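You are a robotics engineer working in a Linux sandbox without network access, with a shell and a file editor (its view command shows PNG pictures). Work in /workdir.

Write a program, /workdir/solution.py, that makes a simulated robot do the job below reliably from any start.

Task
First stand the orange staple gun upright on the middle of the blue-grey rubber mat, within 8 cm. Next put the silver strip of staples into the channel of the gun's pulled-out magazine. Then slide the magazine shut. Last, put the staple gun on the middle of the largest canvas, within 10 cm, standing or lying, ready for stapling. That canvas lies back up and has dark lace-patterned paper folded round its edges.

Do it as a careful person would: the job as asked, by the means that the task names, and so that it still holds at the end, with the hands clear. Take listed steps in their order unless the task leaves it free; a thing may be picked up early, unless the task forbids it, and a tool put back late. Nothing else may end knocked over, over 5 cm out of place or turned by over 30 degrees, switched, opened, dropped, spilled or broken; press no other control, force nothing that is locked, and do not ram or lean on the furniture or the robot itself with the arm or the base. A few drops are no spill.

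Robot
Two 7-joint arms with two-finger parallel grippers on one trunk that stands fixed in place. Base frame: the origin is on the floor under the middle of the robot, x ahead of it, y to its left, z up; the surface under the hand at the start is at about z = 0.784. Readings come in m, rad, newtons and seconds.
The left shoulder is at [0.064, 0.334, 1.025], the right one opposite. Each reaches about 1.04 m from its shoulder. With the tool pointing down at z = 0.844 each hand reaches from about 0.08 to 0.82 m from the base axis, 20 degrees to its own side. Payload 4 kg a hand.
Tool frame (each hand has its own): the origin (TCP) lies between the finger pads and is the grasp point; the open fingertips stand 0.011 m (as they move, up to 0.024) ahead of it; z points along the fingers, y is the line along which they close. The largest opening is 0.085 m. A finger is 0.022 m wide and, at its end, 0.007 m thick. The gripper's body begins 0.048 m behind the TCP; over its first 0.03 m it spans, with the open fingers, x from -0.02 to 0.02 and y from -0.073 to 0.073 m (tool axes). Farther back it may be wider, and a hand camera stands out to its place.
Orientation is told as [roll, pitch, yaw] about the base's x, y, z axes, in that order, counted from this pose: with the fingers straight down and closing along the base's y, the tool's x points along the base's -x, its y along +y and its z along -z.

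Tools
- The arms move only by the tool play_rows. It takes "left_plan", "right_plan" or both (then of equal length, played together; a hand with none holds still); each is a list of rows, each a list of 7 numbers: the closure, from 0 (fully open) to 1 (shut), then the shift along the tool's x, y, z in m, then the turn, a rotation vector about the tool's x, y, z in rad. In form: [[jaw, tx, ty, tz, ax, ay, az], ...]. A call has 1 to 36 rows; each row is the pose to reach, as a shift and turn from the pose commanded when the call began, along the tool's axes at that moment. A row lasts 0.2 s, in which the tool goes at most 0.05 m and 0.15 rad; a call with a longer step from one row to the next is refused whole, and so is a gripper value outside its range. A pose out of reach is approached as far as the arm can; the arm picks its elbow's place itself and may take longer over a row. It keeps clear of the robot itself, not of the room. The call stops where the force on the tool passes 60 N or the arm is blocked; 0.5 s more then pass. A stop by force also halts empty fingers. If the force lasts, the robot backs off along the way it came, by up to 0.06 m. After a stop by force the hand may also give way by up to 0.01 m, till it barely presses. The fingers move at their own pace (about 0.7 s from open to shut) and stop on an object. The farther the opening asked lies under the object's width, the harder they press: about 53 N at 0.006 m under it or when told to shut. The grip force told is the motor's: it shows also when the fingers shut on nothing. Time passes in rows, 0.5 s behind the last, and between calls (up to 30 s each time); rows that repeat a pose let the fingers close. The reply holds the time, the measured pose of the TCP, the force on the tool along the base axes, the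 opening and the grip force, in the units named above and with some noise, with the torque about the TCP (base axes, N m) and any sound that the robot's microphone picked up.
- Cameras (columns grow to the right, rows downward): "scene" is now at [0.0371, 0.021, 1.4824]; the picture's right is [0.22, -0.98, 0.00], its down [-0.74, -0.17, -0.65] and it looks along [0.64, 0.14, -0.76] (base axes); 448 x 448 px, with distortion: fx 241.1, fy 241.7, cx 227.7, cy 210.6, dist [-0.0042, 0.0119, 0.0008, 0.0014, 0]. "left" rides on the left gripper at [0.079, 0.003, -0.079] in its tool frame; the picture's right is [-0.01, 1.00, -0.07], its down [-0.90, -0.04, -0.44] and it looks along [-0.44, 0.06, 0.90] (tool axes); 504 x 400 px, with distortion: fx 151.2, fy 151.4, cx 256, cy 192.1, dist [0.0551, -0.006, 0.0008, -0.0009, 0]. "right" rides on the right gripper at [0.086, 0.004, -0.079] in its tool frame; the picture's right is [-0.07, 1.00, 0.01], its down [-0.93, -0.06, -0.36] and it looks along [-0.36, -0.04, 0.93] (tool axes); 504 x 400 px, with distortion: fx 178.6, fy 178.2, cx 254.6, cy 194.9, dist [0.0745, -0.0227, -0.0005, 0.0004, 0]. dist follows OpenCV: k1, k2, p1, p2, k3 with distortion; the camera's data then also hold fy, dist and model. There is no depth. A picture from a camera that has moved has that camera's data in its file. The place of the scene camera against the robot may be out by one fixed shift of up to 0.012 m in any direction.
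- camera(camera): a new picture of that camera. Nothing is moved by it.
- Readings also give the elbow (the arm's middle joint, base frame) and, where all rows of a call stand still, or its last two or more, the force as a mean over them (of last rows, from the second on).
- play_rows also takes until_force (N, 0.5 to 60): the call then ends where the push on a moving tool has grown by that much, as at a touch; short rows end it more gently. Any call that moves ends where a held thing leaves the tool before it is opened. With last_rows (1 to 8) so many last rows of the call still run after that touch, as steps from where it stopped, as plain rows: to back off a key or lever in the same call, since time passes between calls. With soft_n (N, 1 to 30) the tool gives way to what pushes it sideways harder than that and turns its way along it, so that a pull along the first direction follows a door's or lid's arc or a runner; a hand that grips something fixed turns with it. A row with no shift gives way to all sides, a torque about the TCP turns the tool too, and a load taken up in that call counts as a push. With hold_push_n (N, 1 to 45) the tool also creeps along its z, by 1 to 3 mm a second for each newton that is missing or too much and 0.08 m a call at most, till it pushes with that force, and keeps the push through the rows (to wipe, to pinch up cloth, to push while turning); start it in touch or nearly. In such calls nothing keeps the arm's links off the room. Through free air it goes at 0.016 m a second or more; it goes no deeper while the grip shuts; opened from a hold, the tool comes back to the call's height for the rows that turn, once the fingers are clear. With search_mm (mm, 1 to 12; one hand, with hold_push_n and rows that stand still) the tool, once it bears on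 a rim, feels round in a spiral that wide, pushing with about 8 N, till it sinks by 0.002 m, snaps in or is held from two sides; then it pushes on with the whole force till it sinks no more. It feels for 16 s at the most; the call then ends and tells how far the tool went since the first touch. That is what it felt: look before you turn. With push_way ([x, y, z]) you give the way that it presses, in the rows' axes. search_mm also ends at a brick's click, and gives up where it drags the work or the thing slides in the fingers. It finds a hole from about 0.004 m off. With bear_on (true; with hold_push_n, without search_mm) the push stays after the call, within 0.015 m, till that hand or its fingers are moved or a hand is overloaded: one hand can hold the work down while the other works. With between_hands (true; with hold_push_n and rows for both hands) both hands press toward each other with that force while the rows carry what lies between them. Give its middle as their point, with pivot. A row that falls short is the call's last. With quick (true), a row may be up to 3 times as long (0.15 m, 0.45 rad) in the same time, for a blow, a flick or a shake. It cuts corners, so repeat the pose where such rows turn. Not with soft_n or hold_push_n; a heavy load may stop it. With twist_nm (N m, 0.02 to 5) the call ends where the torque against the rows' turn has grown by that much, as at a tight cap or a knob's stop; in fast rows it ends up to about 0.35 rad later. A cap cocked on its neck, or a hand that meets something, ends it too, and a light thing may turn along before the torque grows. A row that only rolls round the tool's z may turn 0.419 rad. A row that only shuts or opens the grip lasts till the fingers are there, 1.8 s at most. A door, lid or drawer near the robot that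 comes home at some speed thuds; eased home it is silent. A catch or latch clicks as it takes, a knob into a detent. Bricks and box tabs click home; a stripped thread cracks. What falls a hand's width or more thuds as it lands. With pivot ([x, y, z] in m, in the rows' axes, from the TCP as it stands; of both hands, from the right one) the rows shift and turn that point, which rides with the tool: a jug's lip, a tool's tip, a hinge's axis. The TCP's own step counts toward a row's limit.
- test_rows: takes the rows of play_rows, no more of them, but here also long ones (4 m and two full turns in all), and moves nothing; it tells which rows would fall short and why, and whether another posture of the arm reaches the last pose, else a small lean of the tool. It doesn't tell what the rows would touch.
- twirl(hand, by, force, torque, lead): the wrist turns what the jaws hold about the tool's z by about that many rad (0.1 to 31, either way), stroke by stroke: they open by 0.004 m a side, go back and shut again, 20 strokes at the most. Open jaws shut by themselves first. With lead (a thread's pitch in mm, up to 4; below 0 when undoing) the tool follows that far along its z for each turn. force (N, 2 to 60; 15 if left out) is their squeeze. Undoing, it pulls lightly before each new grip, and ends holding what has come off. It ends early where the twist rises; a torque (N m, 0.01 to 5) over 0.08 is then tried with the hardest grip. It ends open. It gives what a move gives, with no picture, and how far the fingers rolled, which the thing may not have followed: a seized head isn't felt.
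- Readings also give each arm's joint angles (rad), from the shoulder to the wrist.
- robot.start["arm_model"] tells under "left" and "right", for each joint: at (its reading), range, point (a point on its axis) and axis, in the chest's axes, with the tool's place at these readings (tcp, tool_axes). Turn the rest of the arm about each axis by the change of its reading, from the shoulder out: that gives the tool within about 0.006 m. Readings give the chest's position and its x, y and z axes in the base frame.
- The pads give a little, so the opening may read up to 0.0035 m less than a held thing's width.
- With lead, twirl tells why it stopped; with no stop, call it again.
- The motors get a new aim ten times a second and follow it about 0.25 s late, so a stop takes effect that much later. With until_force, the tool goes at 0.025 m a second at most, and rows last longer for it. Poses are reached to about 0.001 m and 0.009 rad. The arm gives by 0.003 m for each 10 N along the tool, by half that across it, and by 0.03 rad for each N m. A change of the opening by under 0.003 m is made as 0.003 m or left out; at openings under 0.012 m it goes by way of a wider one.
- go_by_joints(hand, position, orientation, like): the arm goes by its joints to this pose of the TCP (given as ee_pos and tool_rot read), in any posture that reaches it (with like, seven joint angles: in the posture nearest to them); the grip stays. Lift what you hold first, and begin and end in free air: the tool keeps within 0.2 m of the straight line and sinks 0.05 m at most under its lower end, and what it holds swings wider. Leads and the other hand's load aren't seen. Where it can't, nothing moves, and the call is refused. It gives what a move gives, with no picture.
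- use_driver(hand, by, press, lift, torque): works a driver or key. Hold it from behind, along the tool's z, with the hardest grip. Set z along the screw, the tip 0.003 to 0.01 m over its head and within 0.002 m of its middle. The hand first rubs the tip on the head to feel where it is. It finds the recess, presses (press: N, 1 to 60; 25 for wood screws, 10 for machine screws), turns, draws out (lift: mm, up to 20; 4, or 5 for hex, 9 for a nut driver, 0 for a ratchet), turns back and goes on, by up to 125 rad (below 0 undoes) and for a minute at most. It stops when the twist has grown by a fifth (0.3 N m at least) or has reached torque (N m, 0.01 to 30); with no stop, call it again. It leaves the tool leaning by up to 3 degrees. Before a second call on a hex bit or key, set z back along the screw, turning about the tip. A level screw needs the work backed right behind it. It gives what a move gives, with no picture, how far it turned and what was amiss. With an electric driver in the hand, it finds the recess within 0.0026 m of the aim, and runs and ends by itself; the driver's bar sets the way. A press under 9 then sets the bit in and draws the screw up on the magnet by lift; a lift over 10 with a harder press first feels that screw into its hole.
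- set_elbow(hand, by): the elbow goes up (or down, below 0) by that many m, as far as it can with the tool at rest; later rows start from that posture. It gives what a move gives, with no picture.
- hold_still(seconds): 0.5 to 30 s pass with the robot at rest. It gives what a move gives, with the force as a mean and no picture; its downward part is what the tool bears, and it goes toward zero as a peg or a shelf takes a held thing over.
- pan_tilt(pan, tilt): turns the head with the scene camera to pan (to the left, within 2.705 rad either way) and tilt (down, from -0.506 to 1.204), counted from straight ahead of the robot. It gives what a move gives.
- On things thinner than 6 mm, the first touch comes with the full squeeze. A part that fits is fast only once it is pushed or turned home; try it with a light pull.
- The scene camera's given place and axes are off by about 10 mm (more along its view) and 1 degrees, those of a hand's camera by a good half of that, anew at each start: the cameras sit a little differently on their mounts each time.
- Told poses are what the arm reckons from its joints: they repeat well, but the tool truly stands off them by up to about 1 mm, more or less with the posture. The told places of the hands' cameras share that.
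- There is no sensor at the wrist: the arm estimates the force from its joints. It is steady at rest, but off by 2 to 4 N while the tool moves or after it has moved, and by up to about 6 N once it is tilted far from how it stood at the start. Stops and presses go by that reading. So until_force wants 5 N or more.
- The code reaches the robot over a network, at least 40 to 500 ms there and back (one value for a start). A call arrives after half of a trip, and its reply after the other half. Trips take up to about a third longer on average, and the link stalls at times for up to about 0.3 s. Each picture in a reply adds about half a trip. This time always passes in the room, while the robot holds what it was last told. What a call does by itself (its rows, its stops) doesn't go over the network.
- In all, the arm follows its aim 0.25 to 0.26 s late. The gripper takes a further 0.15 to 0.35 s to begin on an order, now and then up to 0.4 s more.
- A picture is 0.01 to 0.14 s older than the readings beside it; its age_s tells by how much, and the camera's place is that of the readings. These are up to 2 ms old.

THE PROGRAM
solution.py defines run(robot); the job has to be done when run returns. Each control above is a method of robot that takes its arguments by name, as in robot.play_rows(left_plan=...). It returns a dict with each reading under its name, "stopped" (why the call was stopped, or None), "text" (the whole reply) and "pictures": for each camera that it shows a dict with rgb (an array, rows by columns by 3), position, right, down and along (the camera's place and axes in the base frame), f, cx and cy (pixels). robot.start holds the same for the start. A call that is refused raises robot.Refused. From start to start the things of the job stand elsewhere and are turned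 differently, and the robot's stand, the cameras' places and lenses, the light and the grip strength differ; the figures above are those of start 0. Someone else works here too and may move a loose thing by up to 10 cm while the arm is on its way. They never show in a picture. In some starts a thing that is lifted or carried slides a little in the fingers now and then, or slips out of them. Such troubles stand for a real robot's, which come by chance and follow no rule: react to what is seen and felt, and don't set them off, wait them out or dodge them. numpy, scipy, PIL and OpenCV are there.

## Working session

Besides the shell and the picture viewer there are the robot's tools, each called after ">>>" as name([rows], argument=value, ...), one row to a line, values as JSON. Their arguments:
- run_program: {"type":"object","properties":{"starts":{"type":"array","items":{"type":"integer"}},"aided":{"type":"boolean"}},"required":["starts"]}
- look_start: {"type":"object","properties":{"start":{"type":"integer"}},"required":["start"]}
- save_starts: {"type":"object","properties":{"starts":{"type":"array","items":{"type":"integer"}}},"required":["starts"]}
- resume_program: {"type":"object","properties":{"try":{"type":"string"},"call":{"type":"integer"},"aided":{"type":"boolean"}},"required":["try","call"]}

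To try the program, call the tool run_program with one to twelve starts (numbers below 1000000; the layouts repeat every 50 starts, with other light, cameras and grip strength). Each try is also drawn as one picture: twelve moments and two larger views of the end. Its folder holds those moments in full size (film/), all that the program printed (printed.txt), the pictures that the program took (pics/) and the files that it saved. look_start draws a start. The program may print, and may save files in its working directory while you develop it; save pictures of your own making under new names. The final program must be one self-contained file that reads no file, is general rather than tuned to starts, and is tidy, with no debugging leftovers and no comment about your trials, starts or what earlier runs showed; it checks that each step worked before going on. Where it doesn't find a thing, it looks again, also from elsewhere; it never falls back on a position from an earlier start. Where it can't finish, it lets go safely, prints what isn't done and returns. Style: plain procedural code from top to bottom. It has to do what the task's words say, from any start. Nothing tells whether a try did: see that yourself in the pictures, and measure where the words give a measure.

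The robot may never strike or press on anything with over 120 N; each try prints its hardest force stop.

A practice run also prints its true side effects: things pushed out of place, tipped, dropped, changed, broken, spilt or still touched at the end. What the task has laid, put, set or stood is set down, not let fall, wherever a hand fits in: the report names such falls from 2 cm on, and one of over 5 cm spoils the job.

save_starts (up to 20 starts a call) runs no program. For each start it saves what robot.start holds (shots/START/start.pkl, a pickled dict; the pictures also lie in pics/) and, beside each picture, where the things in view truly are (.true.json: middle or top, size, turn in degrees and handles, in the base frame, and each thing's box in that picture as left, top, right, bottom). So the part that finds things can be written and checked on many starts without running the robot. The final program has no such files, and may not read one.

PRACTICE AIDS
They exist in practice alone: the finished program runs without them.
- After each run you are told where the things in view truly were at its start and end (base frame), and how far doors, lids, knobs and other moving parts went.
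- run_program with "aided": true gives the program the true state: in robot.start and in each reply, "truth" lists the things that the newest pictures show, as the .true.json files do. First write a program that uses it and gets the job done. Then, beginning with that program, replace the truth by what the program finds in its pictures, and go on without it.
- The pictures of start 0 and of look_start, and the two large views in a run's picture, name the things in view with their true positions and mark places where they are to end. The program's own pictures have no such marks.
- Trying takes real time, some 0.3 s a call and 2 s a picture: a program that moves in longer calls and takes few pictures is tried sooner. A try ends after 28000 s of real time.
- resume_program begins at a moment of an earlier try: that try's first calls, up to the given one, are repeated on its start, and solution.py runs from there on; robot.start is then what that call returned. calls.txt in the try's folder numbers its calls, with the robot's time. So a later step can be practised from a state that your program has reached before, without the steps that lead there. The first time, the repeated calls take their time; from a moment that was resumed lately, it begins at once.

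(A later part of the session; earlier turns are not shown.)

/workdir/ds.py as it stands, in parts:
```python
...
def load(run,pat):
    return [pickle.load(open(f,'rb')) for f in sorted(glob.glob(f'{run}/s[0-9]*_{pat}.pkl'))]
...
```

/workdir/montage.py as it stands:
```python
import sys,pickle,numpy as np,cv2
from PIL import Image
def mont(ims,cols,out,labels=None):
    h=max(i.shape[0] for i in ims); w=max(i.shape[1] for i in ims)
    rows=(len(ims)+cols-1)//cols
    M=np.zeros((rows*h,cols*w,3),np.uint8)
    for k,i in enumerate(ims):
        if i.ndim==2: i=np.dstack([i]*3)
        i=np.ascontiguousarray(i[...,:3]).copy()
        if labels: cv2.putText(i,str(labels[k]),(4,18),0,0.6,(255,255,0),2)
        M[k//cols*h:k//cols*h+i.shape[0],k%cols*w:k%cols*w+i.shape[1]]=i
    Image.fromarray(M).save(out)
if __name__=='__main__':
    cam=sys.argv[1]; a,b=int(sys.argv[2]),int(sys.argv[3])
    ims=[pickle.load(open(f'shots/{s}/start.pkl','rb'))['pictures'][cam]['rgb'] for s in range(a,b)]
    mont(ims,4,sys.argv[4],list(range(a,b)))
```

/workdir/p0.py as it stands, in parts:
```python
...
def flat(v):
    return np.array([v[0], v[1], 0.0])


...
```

View /workdir/v/a.png

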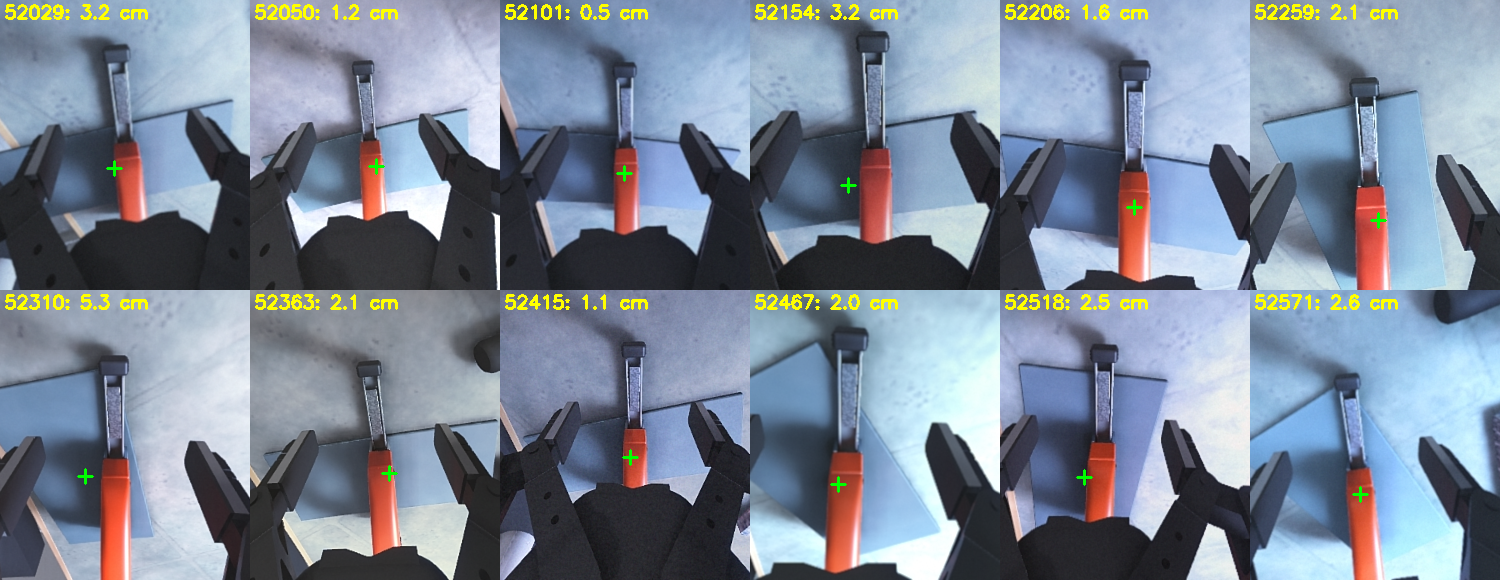

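```bash
cd /workdir && cat p3.py | head -520
```

```text
# ---------------------------------------------------------------- moving and looking
# rig holds the robot, its newest readings, and all that has been found out so far.
# A posture is (position, axes, joint angles).

FINGERTIP = 0.024
UPPER_ARM, FOREARM, HAND = 0.42, 0.314, 0.31
LOADED_REACH = 0.942
SHOULDER = np.array([0.064, -0.334, 1.025])
LEFT_SHOULDER = SHOULDER * [1, -1, 1]
HOME = {"left": ([0.33, 0.52, 1.02], axes(-Z, X), [0.6, 0.07, 0.0, 1.88, 0.0, 1.2, 0.6]),
        "right": ([0.42, -0.34, 1.02], axes(-Z, X), [0.0, 0.16, 0.0, 1.77, 0.0, 1.21, 0.0])}
OUT_OF_SIDE_GRIP = [([0.7, -0.2, 1.1], axes(X, [0, -0.91, 0.42]), [0.39, 0.55, 0.02, 2.15, -0.4, -1.15, -0.98]),
                    ([0.65, -0.34, 1.08], axes([1, 0, -1], [1, -1, 1]), [-0.07, 0.21, -0.05, 1.81, 0.0, 0.33, -0.56])]
ELBOW_OUT = ([0.5, -0.36, 1.05], axes(-Z, Y), [-0.8, 0.65, -1.34, 1.43, 0.63, 1.55, 1.07])


class Setback(Exception):
    """A step didn't work out."""


def require(condition, complaint):
    if not condition:
        raise Setback(complaint)


def hand(rig, side):
    tool = Rotation.from_euler("xyz", rig.now[side + "_tool_rot"]).as_matrix() @ DOWN
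    return np.array(rig.now[side + "_ee_pos"]), tool


def note_strip_under_hand(rig):
    """Keeps in mind where the strip left the fingers; from now on it may lie on any face."""
    position, tool = hand(rig, "left")
    rig.strip = flat(position) + (rig.table + STRIP_HEIGHT) * Z, unit(flat(tool[:, 0]))
    rig.face_in_doubt = True


def play(rig, side, shift=0 * Z, spin=0 * Z, step=0.04, **stop):
    """Shifts and turns a hand along the base's axes. Returns why it was stopped, or None."""
    count = min(36, 1 + int(max(norm(shift) / step, norm(spin) / 0.13)))
    whole = (np.array([shift, spin]) @ hand(rig, side)[1]).ravel()
    rows = [[rig.jaw[side]] + (whole * k / count).tolist() for k in range(1, count + 1)]
    rig.now = rig.robot.play_rows(**{side + "_plan": rows}, **stop)
    if rig.trail[side] and (rig.now[side + "_opening"] < 0.004 or "left the tool" in str(rig.now["stopped"])):
        rig.trail[side] = []
        if side == "left":
            note_strip_under_hand(rig)
        raise Setback(f"the {side} hand lost its hold")
    return rig.now["stopped"]


def move(rig, side, position, tool, step=0.04, slack=0.012):
    """Goes straight to a pose through free air, rolling the way round that the wrist allows."""
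    here, now = hand(rig, side)
    spin = turn_of(tool @ now.T)
    roll = spin @ now[:, 2] * (1 if side == "left" else -1)
    if abs(roll) > max(0.5, 0.9 * norm(spin)) and abs(rig.now[side + "_joint angles"][6] + roll) > np.pi + 0.1:
        spin *= 1 - 2 * np.pi / norm(spin)
    if rig.trail[side]:
        rig.trail[side].append((here, now))
    for share in ([1.0] if norm(spin) < 4.5 else [0.5, 0.5]):
        stopped = play(rig, side, share * (position - here), share * spin, step)
        require(not stopped, f"the {side} hand ran into something")
    here, now = hand(rig, side)
    require(max(norm(position - here), 0.15 * norm(turn_of(tool @ now.T))) < slack, f"the {side} hand fell short")


def settle(rig, side, position, tool):
    """Goes to a pose as exactly as the arm can. Part of each miss is chance, so only part is made up for."""
    move(rig, side, position, tool, step=0.01)
    for _ in range(4):
        here, now = hand(rig, side)
        if norm(position - here) < 0.0004 and norm(turn_of(tool @ now.T)) < 0.008:
            break
        play(rig, side, 0.6 * (position - here), 0.6 * turn_of(tool @ now.T))


def touch(rig, side, shift, force, step):
    """Moves by shift until something is in the way, and returns whether it was. A touch has to be felt twice."""
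    goal = hand(rig, side)[0] + shift
    left_to_go = np.inf
    for _ in range(8):
        stopped = play(rig, side, goal - hand(rig, side)[0], step=step, until_force=force)
        if not stopped:
            return False
        require("blocked" not in stopped, f"the {side} arm is blocked")
        before, left_to_go = left_to_go, (goal - hand(rig, side)[0]) @ unit(shift)
        if before - left_to_go < 0.0012:
            break
    return True


def rise(rig, side):
    """Lifts a hand above all that stands on the table."""
    lack = rig.table + 0.21 - hand(rig, side)[0][2]
    if lack > 0.005:
        play(rig, side, lack * Z)


def travel(rig, side, position, tool):
    """Goes up, across and down to a pose."""
    rise(rig, side)
    move(rig, side, position + max(0.0, rig.table + 0.21 - position[2]) * Z, tool)
    move(rig, side, position, tool)


def by_joints(rig, side, position, tool, joints):
    """Goes to a posture. Where the robot finds no way there, it is asked to search once more."""
    angles = Rotation.from_matrix(tool @ DOWN).as_euler("xyz")
    order = dict(hand=side, position=np.array(position).tolist(), orientation=angles.tolist(), like=joints)
    try:
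        rig.now = rig.robot.go_by_joints(**order)
    except rig.robot.Refused:
        rig.now = rig.robot.go_by_joints(**order)
    require(not rig.now["stopped"], f"the {side} arm ran into something")


def go_home(rig, side):
    rise(rig, side)
    position, tool = hand(rig, side)
    if side == "right" and tool[2, 2] > -0.6 and tool[2, 0] < 0.7:
        move(rig, side, np.array([min(position[0], 0.7), max(position[1], -0.02), rig.table + 0.28]), tool, slack=1)
        for posture in OUT_OF_SIDE_GRIP:
            by_joints(rig, side, *posture)
    elif side == "right" and tool[2, 2] > -0.6:
        by_joints(rig, side, *ELBOW_OUT)
    if norm(position - HOME[side][0]) > 0.005:
        by_joints(rig, side, *HOME[side])


def set_jaws(rig, side, closure):
    rig.jaw[side], rig.trail[side] = closure, []
    play(rig, side)


def grasp(rig, side):
    """Shuts the jaws and returns the width that they hold. From here on the hand's trail is kept."""
    set_jaws(rig, side, 1.0)
    require(rig.now[side + "_opening"] > 0.004, f"the {side} hand shut on nothing")
    rig.trail[side] = [hand(rig, side)]
    return rig.now[side + "_opening"]


def open_by(rig, side, spare):
    set_jaws(rig, side, max(0.0, 1 - (rig.now[side + "_opening"] + spare) / 0.085))


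def release(rig, side, spare):
    """Opens the jaws by so much, and draws the hand straight back."""
    open_by(rig, side, spare)
    play(rig, side, -0.06 * hand(rig, side)[1][:, 2], step=0.015)


def let_go(rig, side):
    """Takes what a hand holds back the way it came, sets it down, and takes the hand out of the way."""
    if rig.trail[side]:
        for pose in rig.trail[side][:0:-1]:
            move(rig, side, *pose, step=0.02, slack=1)
        touch(rig, side, -0.08 * Z, 7, 0.003)
        open_by(rig, side, 0.009)
    if hand(rig, side)[0][2] < rig.table + 0.17:
        release(rig, side, max(0.0, (0.02 if side == "left" else 0.046) - rig.now[side + "_opening"]))
    go_home(rig, side)


def picture(rig, side, shots=1):
    """The view of a hand's camera; the mean of several shots has less grain."""
    rig.now = rig.robot.hold_still(seconds=0.5)
    taken = [rig.robot.camera(camera=side)["pictures"][side] for _ in range(shots)]
    mean = np.mean([shot["rgb"] for shot in taken], 0).round()
    view = corrected(make_view(dict(taken[-1], rgb=mean)), rig.error[side])
    view["free"] = past_gripper(view, *hand(rig, side), rig.now[side + "_opening"])
    mark_orange(view)
    return view


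def leaning(ahead, tilt):
    """A tool that points down, tilted by so many degrees toward ahead, where its camera is."""
    return axes(np.sin(np.radians(tilt)) * ahead - np.cos(np.radians(tilt)) * Z, ahead)


def look_at(rig, side, spot, distance, facing, tilt, shots=1):
    """A hand's picture of a spot on the table, from a distance, facing and tilted by so many degrees."""
    tool = leaning(heading(np.radians(facing)), tilt)
    rig.jaw[side] = 0.0
    move(rig, side, flat(spot) + rig.table * Z - tool @ [0.08 - 0.14 * distance, 0, distance - 0.08], tool, slack=1)
    return picture(rig, side, shots)


# ---------------------------------------------------------------- finding the things

SURVEY = {"left": [((0.45, 0.12), 0.32, -80, 15), ((0.42, 0.30), 0.20, -80, 0), ((0.36, 0.25), 0.25, 0, -15),
                   ((0.58, 0.25), 0.28, 0, 30), ((0.45, 0.20), 0.20, 90, -10), ((0.42, 0.36), 0.28, 90, 20)],
          "right": [((0.52, -0.14), 0.30, 80, 20), ((0.61, -0.23), 0.30, 0, 30), ((0.47, -0.31), 0.20, 0, -15),
                    ((0.49, -0.17), 0.20, -60, -10), ((0.49, -0.23), 0.28, -80, 12)]}


def survey(rig):
    """Looks over the table with each hand, which also tells how its camera sits and how high the table is."""
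    for side in HOME:
        by_joints(rig, side, *HOME[side])
    views, heights = [], []
    for side, looks in SURVEY.items():
        taken = [look_at(rig, side, *look) for look in looks]
        error, height, agreeing = calibrate(taken, rig.table)
        require(agreeing > 40, f"the {side} camera shows too little of the table")
        rig.error[side] = rig.error[side] + error
        views += [corrected(view, error) for view in taken]
        heights.append(height)
        go_home(rig, side)
    rig.table, rig.views = np.mean(heights), views


def in_reach(spot):
    return np.clip(spot, [0.35, -0.5, 0], [1.0, 0.3, 2])


def find_gun(rig):
    """Looks for the gun where it was last seen, then all over the table. Returns the view that shows it."""
    last_seen = [at(rig.gun, GUN_MIDDLE)] if rig.gun else []
    looks = [(0.0, 0, 12), (-0.15, 70, 20), (0.0, -35, 30)]
    if rig.gun and stands(rig.gun):
        looks = looks[1:] + looks[:1]
    for spot in last_seen + [(0.5, -0.25, 0), (0.5, 0.1, 0), (0.8, 0.0, 0)]:
        for ahead, facing, tilt in looks:
            view = look_at(rig, "right", in_reach(spot) + ahead * X, 0.38, facing, tilt if spot[0] < 0.68 else 35)
            gun, match = search_gun(view, rig.table)
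            if match > 0.74:
                rig.gun = gun
                return view
            if match > 0.55:
                spot = at(gun, GUN_MIDDLE)
    raise Setback("the staple gun can't be found")


def find_flat_thing(rig, thing, x, views=()):
    """(middle, angle) of the mat or the canvas: from the views at hand, else from looks across the table at x."""
    for y, facing in product((0.0, -0.25, 0.25), (15, -25)):
        spot = np.array([x, y, rig.table + thing.height])
        if not views:
            spot = find_rectangle([look_at(rig, "right", spot, 0.42, facing, 35)], thing, spot, 0.3)[0]
            views = [look_at(rig, "right", in_reach(spot), 0.38, facing, 35)]
        middle, angle, score = find_rectangle(views, thing, spot, 0.3)
        if score > thing.least:
            return middle, angle
        views = ()
    raise Setback(f"the {thing.name} can't be found")


def follow(view, thing, place):
    """The place of the mat or the canvas, renewed if the view shows that it has been moved."""
    there, nearby = (find_rectangle([view], thing, place[0], reach) for reach in (0.01, 0.13))
    return nearby[:2] if nearby[2] > max(0.5, there[2] + 0.17) else place


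def likely_strips(rig, views, centre, half):
    """(middle, direction, score) of what may be the strip within the left hand's reach, the likeliest first."""
    found = find_strips(views, flat(centre) + (rig.table + STRIP_HEIGHT) * Z, half, 30)
    return [(middle, heading(angle), score) for middle, angle, score in found
            if score > 0.18 and middle[0] > 0.24 and norm(flat(middle - LEFT_SHOULDER)) < 0.7][:4]


# ---------------------------------------------------------------- carrying the gun
# A grip is the pose of the right tool in the gun's own axes.

THICKNESS = 0.025
BASE_HEIGHT = 0.046
HEAD_GRIP = np.array([-0.068, 0.0, 0.065]), axes([0.927, 0, -0.375], Z)
LEVER_FROM_FRONT = np.array([-0.022, 0.0, 0.131]), HEAD_GRIP[1]
LEVER_FROM_ABOVE = np.array([-0.002, 0.0, 0.136]), axes(-Z, -X)


def upright(origin, angle):
    return origin, axes(Z, heading(angle))


def upper_side(gun):
    return np.sign(gun[1][2, 1])


def gap(points, gun, start, end):
    """Least level distance from points to a stretch of the gun's length."""
    local = within((gun[0], axes(Z, gun[1][:, 0])), np.reshape(points, (-1, 3)))
    return np.hypot(local[:, 0] - np.clip(local[:, 0], start, end), local[:, 1]).min(initial=1.0)


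def room_at_strip(gun, middle, way):
    """How far the left hand stays from the standing gun as it takes the strip with its camera toward way."""
    side = np.cross(Z, way)
    body = middle + np.array([0.025 * side, -0.025 * side, -0.003 * way, 0.075 * way])
    tips = middle + np.array([0.02 * way, -0.02 * way, 0.015 * side, -0.015 * side])
    return min(gap(body, gun, -0.08, 0.1) - 0.06, gap(tips, gun, 0.0, 0.2) - 0.018)


def place_on_mat(rig):
    """A pose near the mat's middle, magazine to the left, that both arms reach and that leaves room round it."""
    middle, angle = rig.mat
    clutter = find_clutter(rig.views, middle + 0.1 * Y)
    clutter = clutter[norm(within(rig.gun, clutter) - [0.06, 0, 0.04], axis=1) > 0.19]

    def worth(gun):
        room = min(0.03, gap(clutter, gun, -0.1, 0.24) - 0.02)
        if rig.strip:
            room += min(0.025, max(room_at_strip(gun, rig.strip[0], sign * rig.strip[1]) for sign in (1, -1)))
        cramp = max(0, 0.067 - at(gun, [0, 0.323, 0])[0]) + max(0, 0.32 - norm(at(gun, [-0.4, 0, 0.19]) - SHOULDER))
        return 3 * room - 2 * cramp - 0.5 * norm(at(gun, [0.015, 0, 0]) - middle) - 0.06 * abs(gun[1][0, 0])

    offsets = [d for d in level_grid(0 * Z, 0.05, 0.01).reshape(-1, 3)
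               if norm(d) < 0.051 and abs(d @ heading(angle + np.pi / 2)) < 0.045]
    return max((upright(middle + d, a) for d, a in product(offsets, np.radians(range(70, 101, 5)))), key=worth)


def place_on_canvas(rig, grip):
    """A pose near the canvas's middle that the loaded arm reaches and in which the gun fits inside the frame."""
    middle, angle = rig.canvas
    box = list(product((-0.093, 0.108), (-0.013, 0.013), (0.0, 0.15)))
    roll, height = (0.0, 0.0) if stands(rig.gun) else (upper_side(rig.gun) * np.pi / 2, 0.014)
    back_to_front = np.pi * (grip[1][0, 2] < 0)

    def worth(gun):
        corners = within(upright(middle, angle), at(gun, box))
        position, tool = compose(gun, grip)
        wrist = position - HAND * tool[:, 2]
        strain = max(0.0, norm(flat(position - SHOULDER)) - LOADED_REACH, norm(flat(wrist - SHOULDER)) - 0.69)
        off_middle = norm(flat(at(gun, GUN_MIDDLE) - middle))
        return -min(np.abs(corners[:, :2]).max(), 0.125) - 5 * strain - 0.1 * off_middle

    facings = azimuth(middle - SHOULDER) + back_to_front + np.radians(range(-20, 26, 5))
    frames = [turn(facing * Z) @ turn(roll * X) for facing in facings]
    spots = level_grid(flat(middle) + (rig.table + height) * Z, 0.06, 0.005).reshape(-1, 3)
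    return max(((spot - flat(frame @ GUN_MIDDLE), frame) for spot, frame in product(spots, frames)), key=worth)


def come_up_to_gun(rig, grip, short):
    """Brings the right hand just short of a grip, and makes sure that the gun is still there."""
    for _ in range(3):
        position, tool = compose(rig.gun, grip)
        move(rig, "right", position - short * tool[:, 2], tool)
        rig.gun, match = fit_resting_gun(picture(rig, "right"), rig.gun)
        require(match > 0.68, "the gun is no longer where it was seen")
        if norm(at(rig.gun, grip[0]) - position) < 0.004:
            break


def grip_gun(rig, grip, width):
    blocked = touch(rig, "right", at(rig.gun, grip[0]) - hand(rig, "right")[0], 10, 0.005)
    require(not blocked or norm(at(rig.gun, grip[0]) - hand(rig, "right")[0]) < 0.004, "the fingers met something")
    require(abs(grasp(rig, "right") - width) < 0.007, "the fingers didn't get round the gun")
    rig.grip = grip


def held_gun(rig):
    return compose(hand(rig, "right"), inverse(rig.grip))


def check_grip(rig):
    """Looks how the handle sits in the fingers now. Returns whether it has stayed put."""
    view = picture(rig, "right")
    before = held_gun(rig)
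    gun, match = fit_gun(view, before, [0.008, 0.008, 0.003, 0.15, 0.08, 0.15], at(rig.grip, [0, 0, 0.005]))
    if match < 0.6:
        return True
    rig.grip = compose(inverse(gun), hand(rig, "right"))
    return norm(gun[0] - before[0]) < 0.007 and norm(turn_of(gun[1] @ before[1].T)) < 0.07


def carry_to(rig, origin, frame):
    move(rig, "right", *compose((origin, frame), rig.grip), step=0.025)


def lower_gun(rig, place):
    require(touch(rig, "right", (place[0][2] - 0.015 - held_gun(rig)[0][2]) * Z, 7, 0.003), "nothing bears the gun")
    rig.gun = held_gun(rig)


def leave_gun(rig, spare):
    release(rig, "right", spare)
    for side in HOME:
        go_home(rig, side)


def handle_grip(gun):
    """The grip on the lying gun's handle from straight above."""
    side = upper_side(gun)
    return np.array([0.008, side * 0.013, 0.09]), axes(-side * Y, side * np.array([-0.906, 0, 0.423]))


def base_grip(gun):
    """The grip on the lying gun's base, with the fingers slanting away from the robot so that they reach far."""
    side, away = upper_side(gun), np.sign((gun[0] - SHOULDER) @ gun[1][:, 0])
    return np.array([-0.012, side * 0.012, 0.0235]), axes([0.79 * away, -0.62 * side, 0], side * Y)


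def open_round_handle(rig, grip):
    """Opens the fingers while they go back to where they first took the handle; farther up they catch on the lever."""
    rear, stages = rig.gun[1][:, 0], np.linspace(0.65, 0.46, 6)
    for _ in range(4):
        back = rig.gun[1] @ ((grip[0] - within(rig.gun, hand(rig, "right")[0])) * [1, 0, 1])
        if abs(back @ rear) < 0.006:
            return set_jaws(rig, "right", stages[-1])
        for closure in stages:
            rig.jaw["right"], rig.trail["right"] = min(closure, rig.jaw["right"]), []
            play(rig, "right", back / len(stages))
        dragged = rig.gun[0] + flat(back) / 2, rig.gun[1]
        rig.gun, _ = fit_gun(picture(rig, "right"), dragged, [0.01, 0.003, 0.002, 0.02, 0.02, 0.03])
    raise Setback("a finger is caught under the lever")


def stand_up_by_handle(rig, place):
    """Takes the lying gun by its handle, rolls it upright and stands it at a place."""
    grip, frame = handle_grip(rig.gun), axes(Z, upper_side(rig.gun) * Y)
    rig.jaw["right"] = 0.48
    come_up_to_gun(rig, grip, 0.045)
    grip_gun(rig, grip, THICKNESS)
    play(rig, "right", 0.04 * Z, step=0.02)
    check_grip(rig)
    for stage in (([0.505, -0.19, rig.table + 0.04], turn(np.pi / 4 * Y) @ frame),
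                  ([0.563, max(-0.11, place[0][1] - 0.11), rig.table + 0.045], frame),
                  (place[0] + 0.039 * Z, place[1])):
        for _ in range(3):
            carry_to(rig, *stage)
            if check_grip(rig):
                break
    lower_gun(rig, place)
    open_round_handle(rig, grip)
    leave_gun(rig, 0.0)


def level_elbow(rig):
    """Keeps the right elbow just under shoulder height: clear of the table, and with the wrist bent."""
    lack = SHOULDER[2] - 0.02 - rig.now["right_elbow"][2]
    if abs(lack) > 0.03:
        rig.now = rig.robot.set_elbow(hand="right", by=lack)


def elbow_out_posture(position, tool):
    """The posture for a pose of the right hand in which the elbow points outward, at shoulder height."""
    wrist = position - HAND * tool[:, 2] - SHOULDER
    inward = np.arccos(np.clip((wrist @ wrist + FOREARM ** 2 - UPPER_ARM ** 2) / (2 * FOREARM * norm(wrist)), -1, 1))
    twist = float(np.arctan2(0.5, np.sin(azimuth(tool[:, 2]) - azimuth(wrist) - inward)))
    return position, tool, [-0.8, 1.55, -1.7, 2.0, twist, 0.8, 1.55 - twist]


def come_from_front(rig, grip):
    """Brings the right hand before the gun's near end, with the elbow out."""
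    position, tool = compose(rig.gun, grip)
    short = 0.138 + grip[0][0] if stands(rig.gun) else 0.06
    before = flat(position - (short + 0.05) * tool[:, 2]) + (rig.table + 0.175) * Z
    for posture in (ELBOW_OUT, elbow_out_posture(before, tool)):
        by_joints(rig, "right", *posture)
    rig.jaw["right"] = 0.2
    level_elbow(rig)
    come_up_to_gun(rig, grip, short)
    level_elbow(rig)


def carry_level(rig, grip, place):
    """Takes the gun as it stands or lies, by a grip in which it hangs level, and sets it down at a place."""
    from_front = grip is not LEVER_FROM_ABOVE
    if from_front:
        come_from_front(rig, grip)
    else:
        rig.jaw["right"] = 0.2
        come_up_to_gun(rig, grip, 0.07)
    grip_gun(rig, grip, THICKNESS if stands(rig.gun) else BASE_HEIGHT)
    play(rig, "right", 0.03 * Z, step=0.01)
    origin, frame = rig.gun
    swing = turn_of(place[1] @ frame.T)[2] * Z
    for rest in (1, 0.65, 0.3, 0):
        if from_front:
            level_elbow(rig)
        carry_to(rig, place[0] + rest * flat(origin - place[0]) + 0.055 * Z, turn(-rest * swing) @ place[1])
    lower_gun(rig, place)
    leave_gun(rig, 0.03 if stands(rig.gun) else 0.016)


# ---------------------------------------------------------------- working the magazine

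FINE_SHOTS = 4


def reach_for_cap(rig, behind, closure):
    """The right hand holds the gun's head, and the left fingertips stand so far behind the gun's middle."""
    gun, tool = rig.gun, leaning(rig.gun[1][:, 0], -22)
    come_from_front(rig, HEAD_GRIP)
    require(norm(rig.gun[0] - gun[0]) < 0.015, "the gun is no longer where it stood")
    rig.jaw["left"] = closure
    for height, step in ((0.05, 0.04), (0.014, 0.015)):
        move(rig, "left", at(gun, [behind, 0, height]) - tool @ [-0.011, 0, FINGERTIP], tool, step)
    grip_gun(rig, HEAD_GRIP, THICKNESS)


def pull_magazine(rig, lack, force):
    rear = rig.gun[1][:, 0]
    reach_for_cap(rig, max(0.1, CHANNEL_END - lack - 0.001), 0.45)
    set_jaws(rig, "left", 0.8)
    play(rig, "left", (lack + 0.004) * rear, step=0.004, until_force=force)
    release(rig, "left", 0.02)
    leave_gun(rig, 0.03)


def look_from_behind(rig):
    """Measures the standing gun from above its magazine, closer and closer. Returns the closest view."""
    rig.jaw["left"] = 0.0
    for go, spot, swing, shots in ((travel, [0.21, 0, 0.2], 0.05, 1), (move, [0.165, 0, 0.08], 0.01, FINE_SHOTS)):
        go(rig, "left", at(rig.gun, spot), axes(-Z, rig.gun[1][:, 0]))
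        view = picture(rig, "left", shots)
        gun, match = fit_gun(view, rig.gun, [0.02, 0.02, 0.001, 0.005, 0.005, swing])
        require(match > 0.55, "the gun is no longer where it stood")
        rig.gun = upright(flat(gun[0]) + rig.mat[0][2] * Z, azimuth(gun[1][:, 0]))
    return view


def look_into_channel(rig):
    """Returns whether the strip lies in the channel. A magazine that has slid in is first pulled out again."""
    for allowed, force in ((0.0045, 15), (0.0065, 25), (0.0065, 45)):
        view = look_from_behind(rig)
        gun, score = centre_on_channel(view, rig.gun, 0.014, 0.06)
```

```bash
cd /workdir && sed -n 520,900p p3.py
```

```text
        gun, score = centre_on_channel(view, rig.gun, 0.014, 0.06)
        lack = CHANNEL_END - channel_end(view, gun)
        if lack < allowed:
            require(score > 1.2, "the open channel doesn't show")
            rig.gun = gun
            return speckle_in_channel(view, gun) > 0.007
        pull_magazine(rig, lack, force)
    raise Setback("the magazine doesn't come right out")


# ---------------------------------------------------------------- handling the strip

LEFT_FIELD = np.array([0.5, 0.25, 0.0])
STRIP_JUTS = 0.004
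OVER_CHANNEL = 0.152


def hover_over_strip(rig, middle, way, score=0.0):
    """Closes in on what may be the strip, and measures it from just above. Returns whether it is the strip.
    The score tells how well it has just shown from other sides; in glare, that has to do."""
    def worth(d):
        room = min(room_at_strip(rig.gun, middle + k * rig.gun[1][:, 0], d) for k in (0, 0.05, 0.1, 0.2))
        return min(room, 0.03) + 0.003 * d @ heading(1.0)

    way = max((way, -way), key=worth)
    tries_in_vain = sum(norm(middle - place) < 0.04 for place in rig.tried)
    if room_at_strip(rig.gun, middle, way) < -0.025 or tries_in_vain > 1 + 3 * score:
        return False
    rig.tried.append(middle)
    rig.jaw["left"] = 0.68
    travel(rig, "left", middle + 0.11 * Z, axes(-Z, way))
    angle = azimuth(way)
    for least, height in ((0.28, 0.04), (0.45, None)):
        view = without_magazine(picture(rig, "left", FINE_SHOTS), rig.gun)
        if not in_glare(view, middle):
            middle, angle, score = find_strips([view], middle, 0.02)[0]
        if score < least or abs(heading(angle) @ way) < 0.9:
            return False
        way = heading(angle) * np.sign(heading(angle) @ way)
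        rig.strip = middle, way
        rig.cramped = room_at_strip(rig.gun, middle, way) < 0
        require(not rig.cramped, "the strip lies too close to the gun")
        if height:
            move(rig, "left", middle + height * Z, axes(-Z, way))
    rig.face_in_doubt |= score < 0.9
    return True


def find_strip(rig):
    """Ends just above the strip. Where it isn't found, the hand looks round its last place, then farther."""
    if rig.strip and hover_over_strip(rig, *rig.strip):
        return
    last_seen = [(rig.strip[0], 0.14)] if rig.strip else []
    for centre, half in last_seen + [(at(rig.gun, [0.22, 0, 0]), 0.14), (LEFT_FIELD, 0.32)]:
        rise(rig, "left")
        looks = [(centre + (half - 0.14) * heading(np.radians(a)) / 2, 0.29, a, 5) for a in (90, 10, -70)]
        views = [without_magazine(look_at(rig, "left", *look, FINE_SHOTS), rig.gun) for look in looks]
        if any(hover_over_strip(rig, *guess) for guess in likely_strips(rig, views, centre, half)):
            return
    rig.tried = []
    raise Setback("the strip of staples can't be found")


def drag_from_mat(rig):
    """Draws the strip under the shut fingertips away from the mat's edge, which keeps the fingers too high."""
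    mat, position = upright(*rig.mat), hand(rig, "left")[0]
    away = unit(flat(position - at(mat, np.clip(within(mat, position)[0], -0.08, 0.08) * X)))
    touch(rig, "left", -0.01 * Z, 6, 0.002)
    for shift in (-0.001 * Z, 0.025 * away, 0.01 * Z):
        play(rig, "left", shift, step=0.005)
    note_strip_under_hand(rig)


def grasp_strip(rig):
    """Grasps the strip by its sides, with its lower half jutting out below the fingertips. Returns its width."""
    find_strip(rig)
    middle, way = rig.strip
    tool = axes(-Z, way)
    settle(rig, "left", middle + 0.005 * way + (FINGERTIP + 0.011) * Z, tool)
    require(touch(rig, "left", -0.03 * Z, 6, 0.002), "the table isn't felt under the strip")
    position = hand(rig, "left")[0]
    on_bare_table = abs(position[2] - FINGERTIP - rig.table) < 0.003
    if on_bare_table:
        rig.gun = flat(rig.gun[0]) + (position[2] - FINGERTIP + MAT.height) * Z, rig.gun[1]
    settle(rig, "left", position + STRIP_JUTS * Z, tool)
    set_jaws(rig, "left", 1.0)
    near_mat = all(np.abs(within(upright(*rig.mat), position)[:2]) - MAT.edges[0][:2] < 0.03)
    if rig.now["left_opening"] < 0.004 and near_mat and not on_bare_table:
        drag_from_mat(rig)
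    width = grasp(rig, "left")
    require(0.007 < width < 0.0135, "the fingers don't hold the strip by its sides")
    rig.tried = []
    return width


def crown_is_up(rig):
    """Lets go of the lying strip and feels with one fingertip whether it is closed on top."""
    position, tool = hand(rig, "left")
    open_by(rig, "left", 0.007)
    move(rig, "left", position + 0.009 * Z, tool, step=0.01)
    settle(rig, "left", position + (rig.now["left_opening"] / 2 + 0.0033) * tool[:, 1] + 0.009 * Z, tool)
    touch(rig, "left", -0.01 * Z, 6, 0.001)
    return hand(rig, "left")[0][2] > position[2] + 0.0015


def lift_strip(rig):
    """Lifts the held strip and takes it clear of the gun."""
    position, tool = hand(rig, "left")
    play(rig, "left", (rig.table + 0.067 - position[2]) * Z, step=0.015)
    u, w, height = within(rig.gun, hand(rig, "left")[0])
    if u < 0.23:
        move(rig, "left", at(rig.gun, [0.24, np.clip(w, -0.12, 0.12), height]), tool, step=0.03)


def take_strip(rig):
    """Picks the strip up. Returns whether its crown is up."""
    right_way_up = grasp_strip(rig) > 0.0098
    if right_way_up and rig.face_in_doubt:
        closed = crown_is_up(rig)
        right_way_up = grasp_strip(rig) > 0.0098 and closed
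    lift_strip(rig)
    return right_way_up


def free_spot(rig):
    """A spot on the bare table with room for the left hand to lean over to the left."""
    field = LEFT_FIELD + rig.table * Z
    clutter = find_clutter(rig.views, field + 0.08 * Y)

    def room(spot):
        near_gun = gap(np.linspace(spot - 0.1 * Y, spot, 5), rig.gun, -0.1, 0.2)
        near_mat = gap(spot, upright(*rig.mat), -0.11, 0.11) - 0.03
        near_clutter = gap(clutter, upright(spot, np.pi / 2), 0.0, 0.18)
        behind_gun = within(rig.gun, spot)[0] > 0.14
        return behind_gun, min(0.09, near_gun, near_mat, near_clutter) - 0.05 * norm(spot - field)

    spots = level_grid(field, 0.22, 0.02).reshape(-1, 3)
    return max(spots[np.abs(spots[:, 0] - 0.47) < 0.12], key=room)


def lay_strip_aside(rig):
    """Lays the held strip down where there is room. Returns the spot on the table."""
    spot, way = free_spot(rig), np.copysign(1, hand(rig, "left")[1][0, 0]) * X
    move(rig, "left", spot + 0.005 * way + 0.067 * Z, axes(-Z, way), step=0.03)
    require(touch(rig, "left", -0.05 * Z, 6, 0.003), "the table isn't felt under the strip")
    spot = hand(rig, "left")[0] - 0.005 * way - (FINGERTIP + STRIP_JUTS) * Z
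    note_strip_under_hand(rig)
    release(rig, "left", 0.015)
    return spot


def roll_strip(rig):
    """Lays the held strip aside, takes it by its ends and rolls it on to its next face.
    The arm comes anew from its home posture, since a wrist at its limit would draw the elbow down on the gun."""
    first, last, pinch = leaning(-Y, -17), leaning(-Y, 70), [-0.004, 0, 0.021]
    spot = lay_strip_aside(rig)
    go_home(rig, "left")
    rig.jaw["left"] = 0.05
    travel(rig, "left", spot + 0.04 * Z - first @ pinch, first)
    settle(rig, "left", spot + 0.004 * Z - first @ pinch, first)
    require(grasp(rig, "left") > 0.05, "the fingers don't hold the strip by its ends")
    for tool in (first, last):
        move(rig, "left", spot + 0.02 * Z - tool @ pinch, tool, step=0.01)
    require(touch(rig, "left", -0.03 * Z, 6, 0.002), "the table isn't felt under the strip")
    open_by(rig, "left", 0.012)
    go_home(rig, "left")


def clear_channel(rig):
    """Pinches just over the channel's walls. A strip that sticks up there isn't seated, and is laid aside."""
    tool = axes(-Z, rig.gun[1][:, 0])
    for height in WALL_TOP + np.arange(-0.002, 0.005, 0.001):
        set_jaws(rig, "left", 0.2)
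        settle(rig, "left", at(rig.gun, [OVER_CHANNEL, 0, height + FINGERTIP]), tool)
        set_jaws(rig, "left", 1.0)
        if not 0.015 < rig.now["left_opening"] < 0.019:
            break
    if rig.now["left_opening"] > 0.004:
        grasp(rig, "left")
        lift_strip(rig)
        lay_strip_aside(rig)


def seat_strip(rig):
    """Brings the strip in from behind the magazine, lines it up by sight and lets go once it is in the channel."""
    height, tool = within(rig.gun, hand(rig, "left")[0])[2], axes(-Z, rig.gun[1][:, 0])
    move(rig, "left", at(rig.gun, [0.24, 0, height]), tool, step=0.03)
    for aside in (0.0, 0.0, 0.001, -0.001):
        move(rig, "left", at(rig.gun, [OVER_CHANNEL, 0, height]), tool, step=0.02)
        view = picture(rig, "left", FINE_SHOTS)
        outline = at(hand(rig, "left"), list(product((-0.04, 0.03), (-0.0065, 0.0065), (0.02, 0.028))))
        cv2.fillConvexPoly(view["free"], cv2.convexHull(np.round(project(view, outline)).astype(np.int32)), 0)
        rig.gun, score = centre_on_channel(view, rig.gun, 0.005, 0.0)
        require(score > 1.1, "the channel doesn't show under the strip")
        seat = at(rig.gun, [OVER_CHANNEL, aside, WALL_TOP + FINGERTIP + 0.0005])
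        settle(rig, "left", seat + (STRIP_JUTS + 0.002) * Z, tool)
        touch(rig, "left", (seat[2] - hand(rig, "left")[0][2]) * Z, 7, 0.001)
        if hand(rig, "left")[0][2] < seat[2] + 0.0012:
            note_strip_under_hand(rig)
            return release(rig, "left", 0.009)
    raise Setback("the strip doesn't sink into the channel")


# ---------------------------------------------------------------- the job

STEPS = ["standing the gun on the mat", "loading the strip", "shutting the magazine", "putting the gun on the canvas"]


def ready_on_mat(rig):
    """Whether the gun stands on the mat's middle with its magazine toward the left hand."""
    return stands(rig.gun) and norm(flat(rig.gun[0] - rig.mat[0])) < 0.07 and rig.gun[1][1, 0] > 0.85


def bring_to_mat(rig):
    origin, frame = place_on_mat(rig)
    if stands(rig.gun):
        carry_level(rig, LEVER_FROM_ABOVE, (origin, frame))
    else:
        stand_up_by_handle(rig, (origin, frame if upper_side(rig.gun) > 0 else turn(np.pi * Z) @ frame))


def stand_gun_on_mat(rig):
    for _ in range(4):
        rig.mat = follow(find_gun(rig), MAT, rig.mat)
        if ready_on_mat(rig) and not rig.cramped:
            return go_home(rig, "right")
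        bring_to_mat(rig)
        rig.cramped = False
    raise Setback("the gun doesn't stand on the middle of the mat")


def load_strip(rig):
    loaded = look_into_channel(rig)
    if rig.face_in_doubt and gap(rig.strip[0], rig.gun, 0.1, 0.21) < 0.025:
        clear_channel(rig)
        loaded = look_into_channel(rig)
    if loaded:
        return
    for _ in range(9):
        if take_strip(rig):
            seat_strip(rig)
            return require(look_into_channel(rig), "the strip doesn't lie flat in the channel")
        roll_strip(rig)
    raise Setback("the strip doesn't come to lie with its crown up")


def shut_magazine(rig):
    """Pushes the magazine's cap home, harder each time until the catch clicks."""
    rear = rig.gun[1][:, 0]
    reach_for_cap(rig, 0.215, 1.0)
    start = hand(rig, "left")[0]
    for way, force in ((0.107, 15), (0.112, 25), (0.12, 45)):
        play(rig, "left", ((start - hand(rig, "left")[0]) @ rear - way) * rear, step=0.005, until_force=force)
        rig.shut = "click" in rig.now["text"]
        if rig.shut:
            break
    play(rig, "left", 0.06 * rear, step=0.02)
    leave_gun(rig, 0.03)
    require(rig.shut, "the magazine didn't click shut")


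def put_gun_on_canvas(rig):
    """A gun that offers no grip from the robot's side is first stood on the mat again."""
    rig.canvas = find_flat_thing(rig, CANVAS, 0.83)
    for times_set_down in range(5):
        rig.canvas = follow(find_gun(rig), CANVAS, rig.canvas)
        if times_set_down and norm(flat(at(rig.gun, GUN_MIDDLE) - rig.canvas[0])) < 0.085:
            return go_home(rig, "right")
        outward = flat(rig.gun[0] - SHOULDER)
        if stands(rig.gun):
            grip, offered = LEVER_FROM_FRONT, outward @ rig.gun[1][:, 0] > 0
        else:
            grip, offered = base_grip(rig.gun), norm(outward) > 0.62
        if offered:
            carry_level(rig, grip, place_on_canvas(rig, grip))
        else:
            bring_to_mat(rig)
    raise Setback("the gun isn't on the middle of the canvas")


def do_job(rig):
    if not rig.views:
        survey(rig)
        rig.strip = next((guess[:2] for guess in likely_strips(rig, rig.views, LEFT_FIELD, 0.32)), None)
    if not rig.mat:
        rig.mat = find_flat_thing(rig, MAT, 0.47, rig.views)
    if not rig.shut:
        rig.done = 0
        stand_gun_on_mat(rig)
        rig.done = 1
        load_strip(rig)
        rig.done = 2
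        shut_magazine(rig)
    rig.done = 3
    put_gun_on_canvas(rig)


def run(robot):
    rig = SimpleNamespace(robot=robot, now=robot.start, table=0.784, jaw={"left": 0.0, "right": 0.0},
                          trail={"left": [], "right": []}, error=dict.fromkeys(HOME, np.zeros(6)),
                          views=[], tried=[], strip=None, mat=None, canvas=None, gun=None, grip=None,
                          face_in_doubt=False, cramped=False, shut=False, done=0)
    for _ in range(14):
        try:
            return do_job(rig)
        except (Setback, robot.Refused) as why:
            print(f"Setback while {STEPS[rig.done]}: {why}")
        for side in ("left", "right", "left", "right"):
            try:
                let_go(rig, side)
            except (Setback, robot.Refused) as why:
                print(f"While taking the {side} hand away: {why}")
    print("Not done: " + ", ".join(STEPS[rig.done:]))
```

```bash
cd /workdir && cat ds.py t72.py t67.py | head -120; nproc
```

```text
import pickle,glob,numpy as np
np.set_printoptions(precision=4, suppress=True, linewidth=200)
def load(run,pat):
    return [pickle.load(open(f,'rb')) for f in sorted(glob.glob(f'{run}/s[0-9]*_{pat}.pkl'))]
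def tru(r):
    t=r['truth']; t=t.get('things',t) if isinstance(t,dict) else t
    return {x['name']:x for x in t}
def start(run): return pickle.load(open(run+'/start.pkl','rb'))
RUNS=sorted(glob.glob('runs/009_start[2456]')+glob.glob('runs/010_*')+glob.glob('runs/011_*'),key=lambda s:int(s.split('start')[1]))
import re,time
exec(open('/workdir/p0.py').read())
def tool_of(r,h): return np.array(r[h+'_ee_pos']),Rotation.from_euler('xyz',r[h+'_tool_rot']).as_matrix()@DOWN
def V(r,err=None,cam=None):
    cam=cam or list(r['pictures'])[0]; v=make_view(r['pictures'][cam])
    if cam!='scene':
        if err is not None: v=corrected(v,err[cam])
        v['tcp'],v['tool']=tool_of(r,cam)
        v['free']=past_gripper(v,v['tcp'],v['tool'],r[cam+'_opening'])
    return v
def table_true(run):
    return tru(start(run))['strip of staples']['foot_top_z'][0]
import os
CAL=pickle.load(open('cal.pkl','rb')) if os.path.exists('cal.pkl') else {}
def gun_t(r):
    T=tru(r)
    U=unit(T['staple magazine']['axis']); W=unit(T['staple gun lever']['axis']); Vv=unit(np.cross(U,W))
    return np.array(T['staple gun']['centre'])-0.0595*Vv,np.column_stack([U,np.cross(Vv,U),Vv])
exec(open('/workdir/p1.py').read())
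from montage import mont
def draw_gun(v,pose):
    im=v['rgb'].copy()
    for m,c in ((v['orange'],(0,0,255)),(v['free']>0,(255,255,0)))+(((prism(v,pose,[BODY,HOLE]),(0,255,0)),) if pose else ()):
        im[m&~shrink(m,3)]=c
    return im
def perr(p,t):
    if p is None: return np.ones(6)*999
    return np.r_[(at(p,GUN_MIDDLE)-at(t,GUN_MIDDLE))@t[1]*1000,np.degrees(turn_of(t[1].T@p[1]))]
exec(open('/workdir/p2.py').read())
def W(f):
    r=pickle.load(open(f,'rb')); v=V(r,r['error']); mark_orange(v); v['r']=r; v['table']=r['table']; return v
def G(pat): return sorted(glob.glob(pat),key=lambda s:[int(x) for x in re.findall(r'\d+',s)])
from ds import *
def W4(run,n,tag='hover_over_strip'):
    vs=[W(f'runs/{run}/s{k:03d}_{tag}.pkl') for k in range(n,n+4)]
    v=vs[-1]; v['rgb']=np.mean([x['rgb'] for x in vs],0).round().astype(np.uint8); return v
if __name__=='__main__':
    run='073_start51329'
    ims=[];lab=[]
    for n in (95,101,130,136):
        v=W4(run,n)
        im=v['rgb'].copy(); m=v['free']>0; im[m&~shrink(m,3)]=(255,255,0)
        ims.append(cv2.resize(im[100:330,130:380],None,fx=1.8,fy=1.8,interpolation=cv2.INTER_CUBIC)); lab.append(str(n))
    for n in (95,101,130,136):
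        v=W4(run,n)
        grid=level_grid(np.array([0.345,0.085,0.7836]),0.075,0.0008)
        e,c,u=sharp_edges([v],grid)
        im=np.stack([np.clip(e[0]+e[2],0,1)*255,np.clip(e[0]+e[2],0,1)*255*0.7+c*70,u*120],-1).astype(np.uint8)
        ims.append(cv2.resize(np.ascontiguousarray(im.transpose(1,0,2)),(450,414))); lab.append(str(n))
    mont(ims,4,'v/a.png',lab)
from ds import *
import json,sys
from PIL import Image
def P(f):
    d=json.load(open(f[:-4]+'.json')); d['rgb']=np.array(Image.open(f).convert('RGB')); v=make_view(d); mark_orange(v); return v
if __name__=='__main__':
    M={40:(0.419,0.082,0.791),41:(0.433,0.092,0.78),42:(0.32,0.054,0.777),43:(0.45,0.109,0.776),44:(0.347,-0.008,0.792),45:(0.391,0.039,0.78),46:(0.385,0.175,0.791),47:(0.455,-0.046,0.789),48:(0.505,0,0.795),49:(0.359,0.05,0.785)}
    ims=[];lab=[]
    for s,m in M.items():
        v=P(G(f'runs/066_start{s}/pics/*_left.png')[-1]); m=np.array(m)
        rear=-unit(flat(v['R'][1])); g=(flat(v['pos'])-0.245*rear+m[2]*Z,axes(Z,rear))
        v['free'][330:]=0
        g,k=fit_gun(v,g,[0.03,0.03,0.001,0.005,0.005,0.1])
        d=norm(flat(g[0]-m)); print(s,round(k,2),'cm from mat middle %.1f'%(100*d))
        im=v['rgb'].copy(); cv2.drawMarker(im,tuple(int(x) for x in project(v,m)),(0,255,0),0,14,2)
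        ims.append(im[110:400,130:380]); lab.append('%d: %.1f cm'%(s,100*d))
    mont(ims,5,'v/a.png',lab)
2
```

```bash
cd /workdir && cat > t77.py <<'EOF'
from ds import *
R=pickle.load(open('hov.pkl','rb'))
K=[r for r in R if r['t'] is not None and norm(flat(r['t']-r['c']))<0.025 and r['h']==0.04]
for r in K: r['e']=1000*(r['p']-r['t'])@flat(r['way'])
print(len(K))
B=sorted([r for r in K if abs(r['e'])>4.5],key=lambda r:-abs(r['e']))
print(len(B))
seen=set(); ims=[];lab=[]
for r in B:
    key=(r['run'],round(r['e']/3))
    if key in seen: continue
    seen.add(key)
    im=np.ascontiguousarray(r['im']).astype(np.uint8); im=cv2.resize(im,None,fx=1.3,fy=1.3)
    for p,c in ((r['t'],(0,255,0)),(r['p'],(255,0,0))):
        q=(p-r['c'])[:2]/0.0008*1.3+im.shape[0]/2
        cv2.circle(im,(int(q[0]),int(q[1])),2,c,-1)
    ims.append(im); lab.append('%s %.0f %.2f %d'%(r['run'].replace('_start',' '),r['e'],r['score'],r['glare']))
print(len(ims))
mont(ims[:24],6,'v/a.png',lab[:24])
EOF
python3 t77.py
```

```text
158
35
22
```

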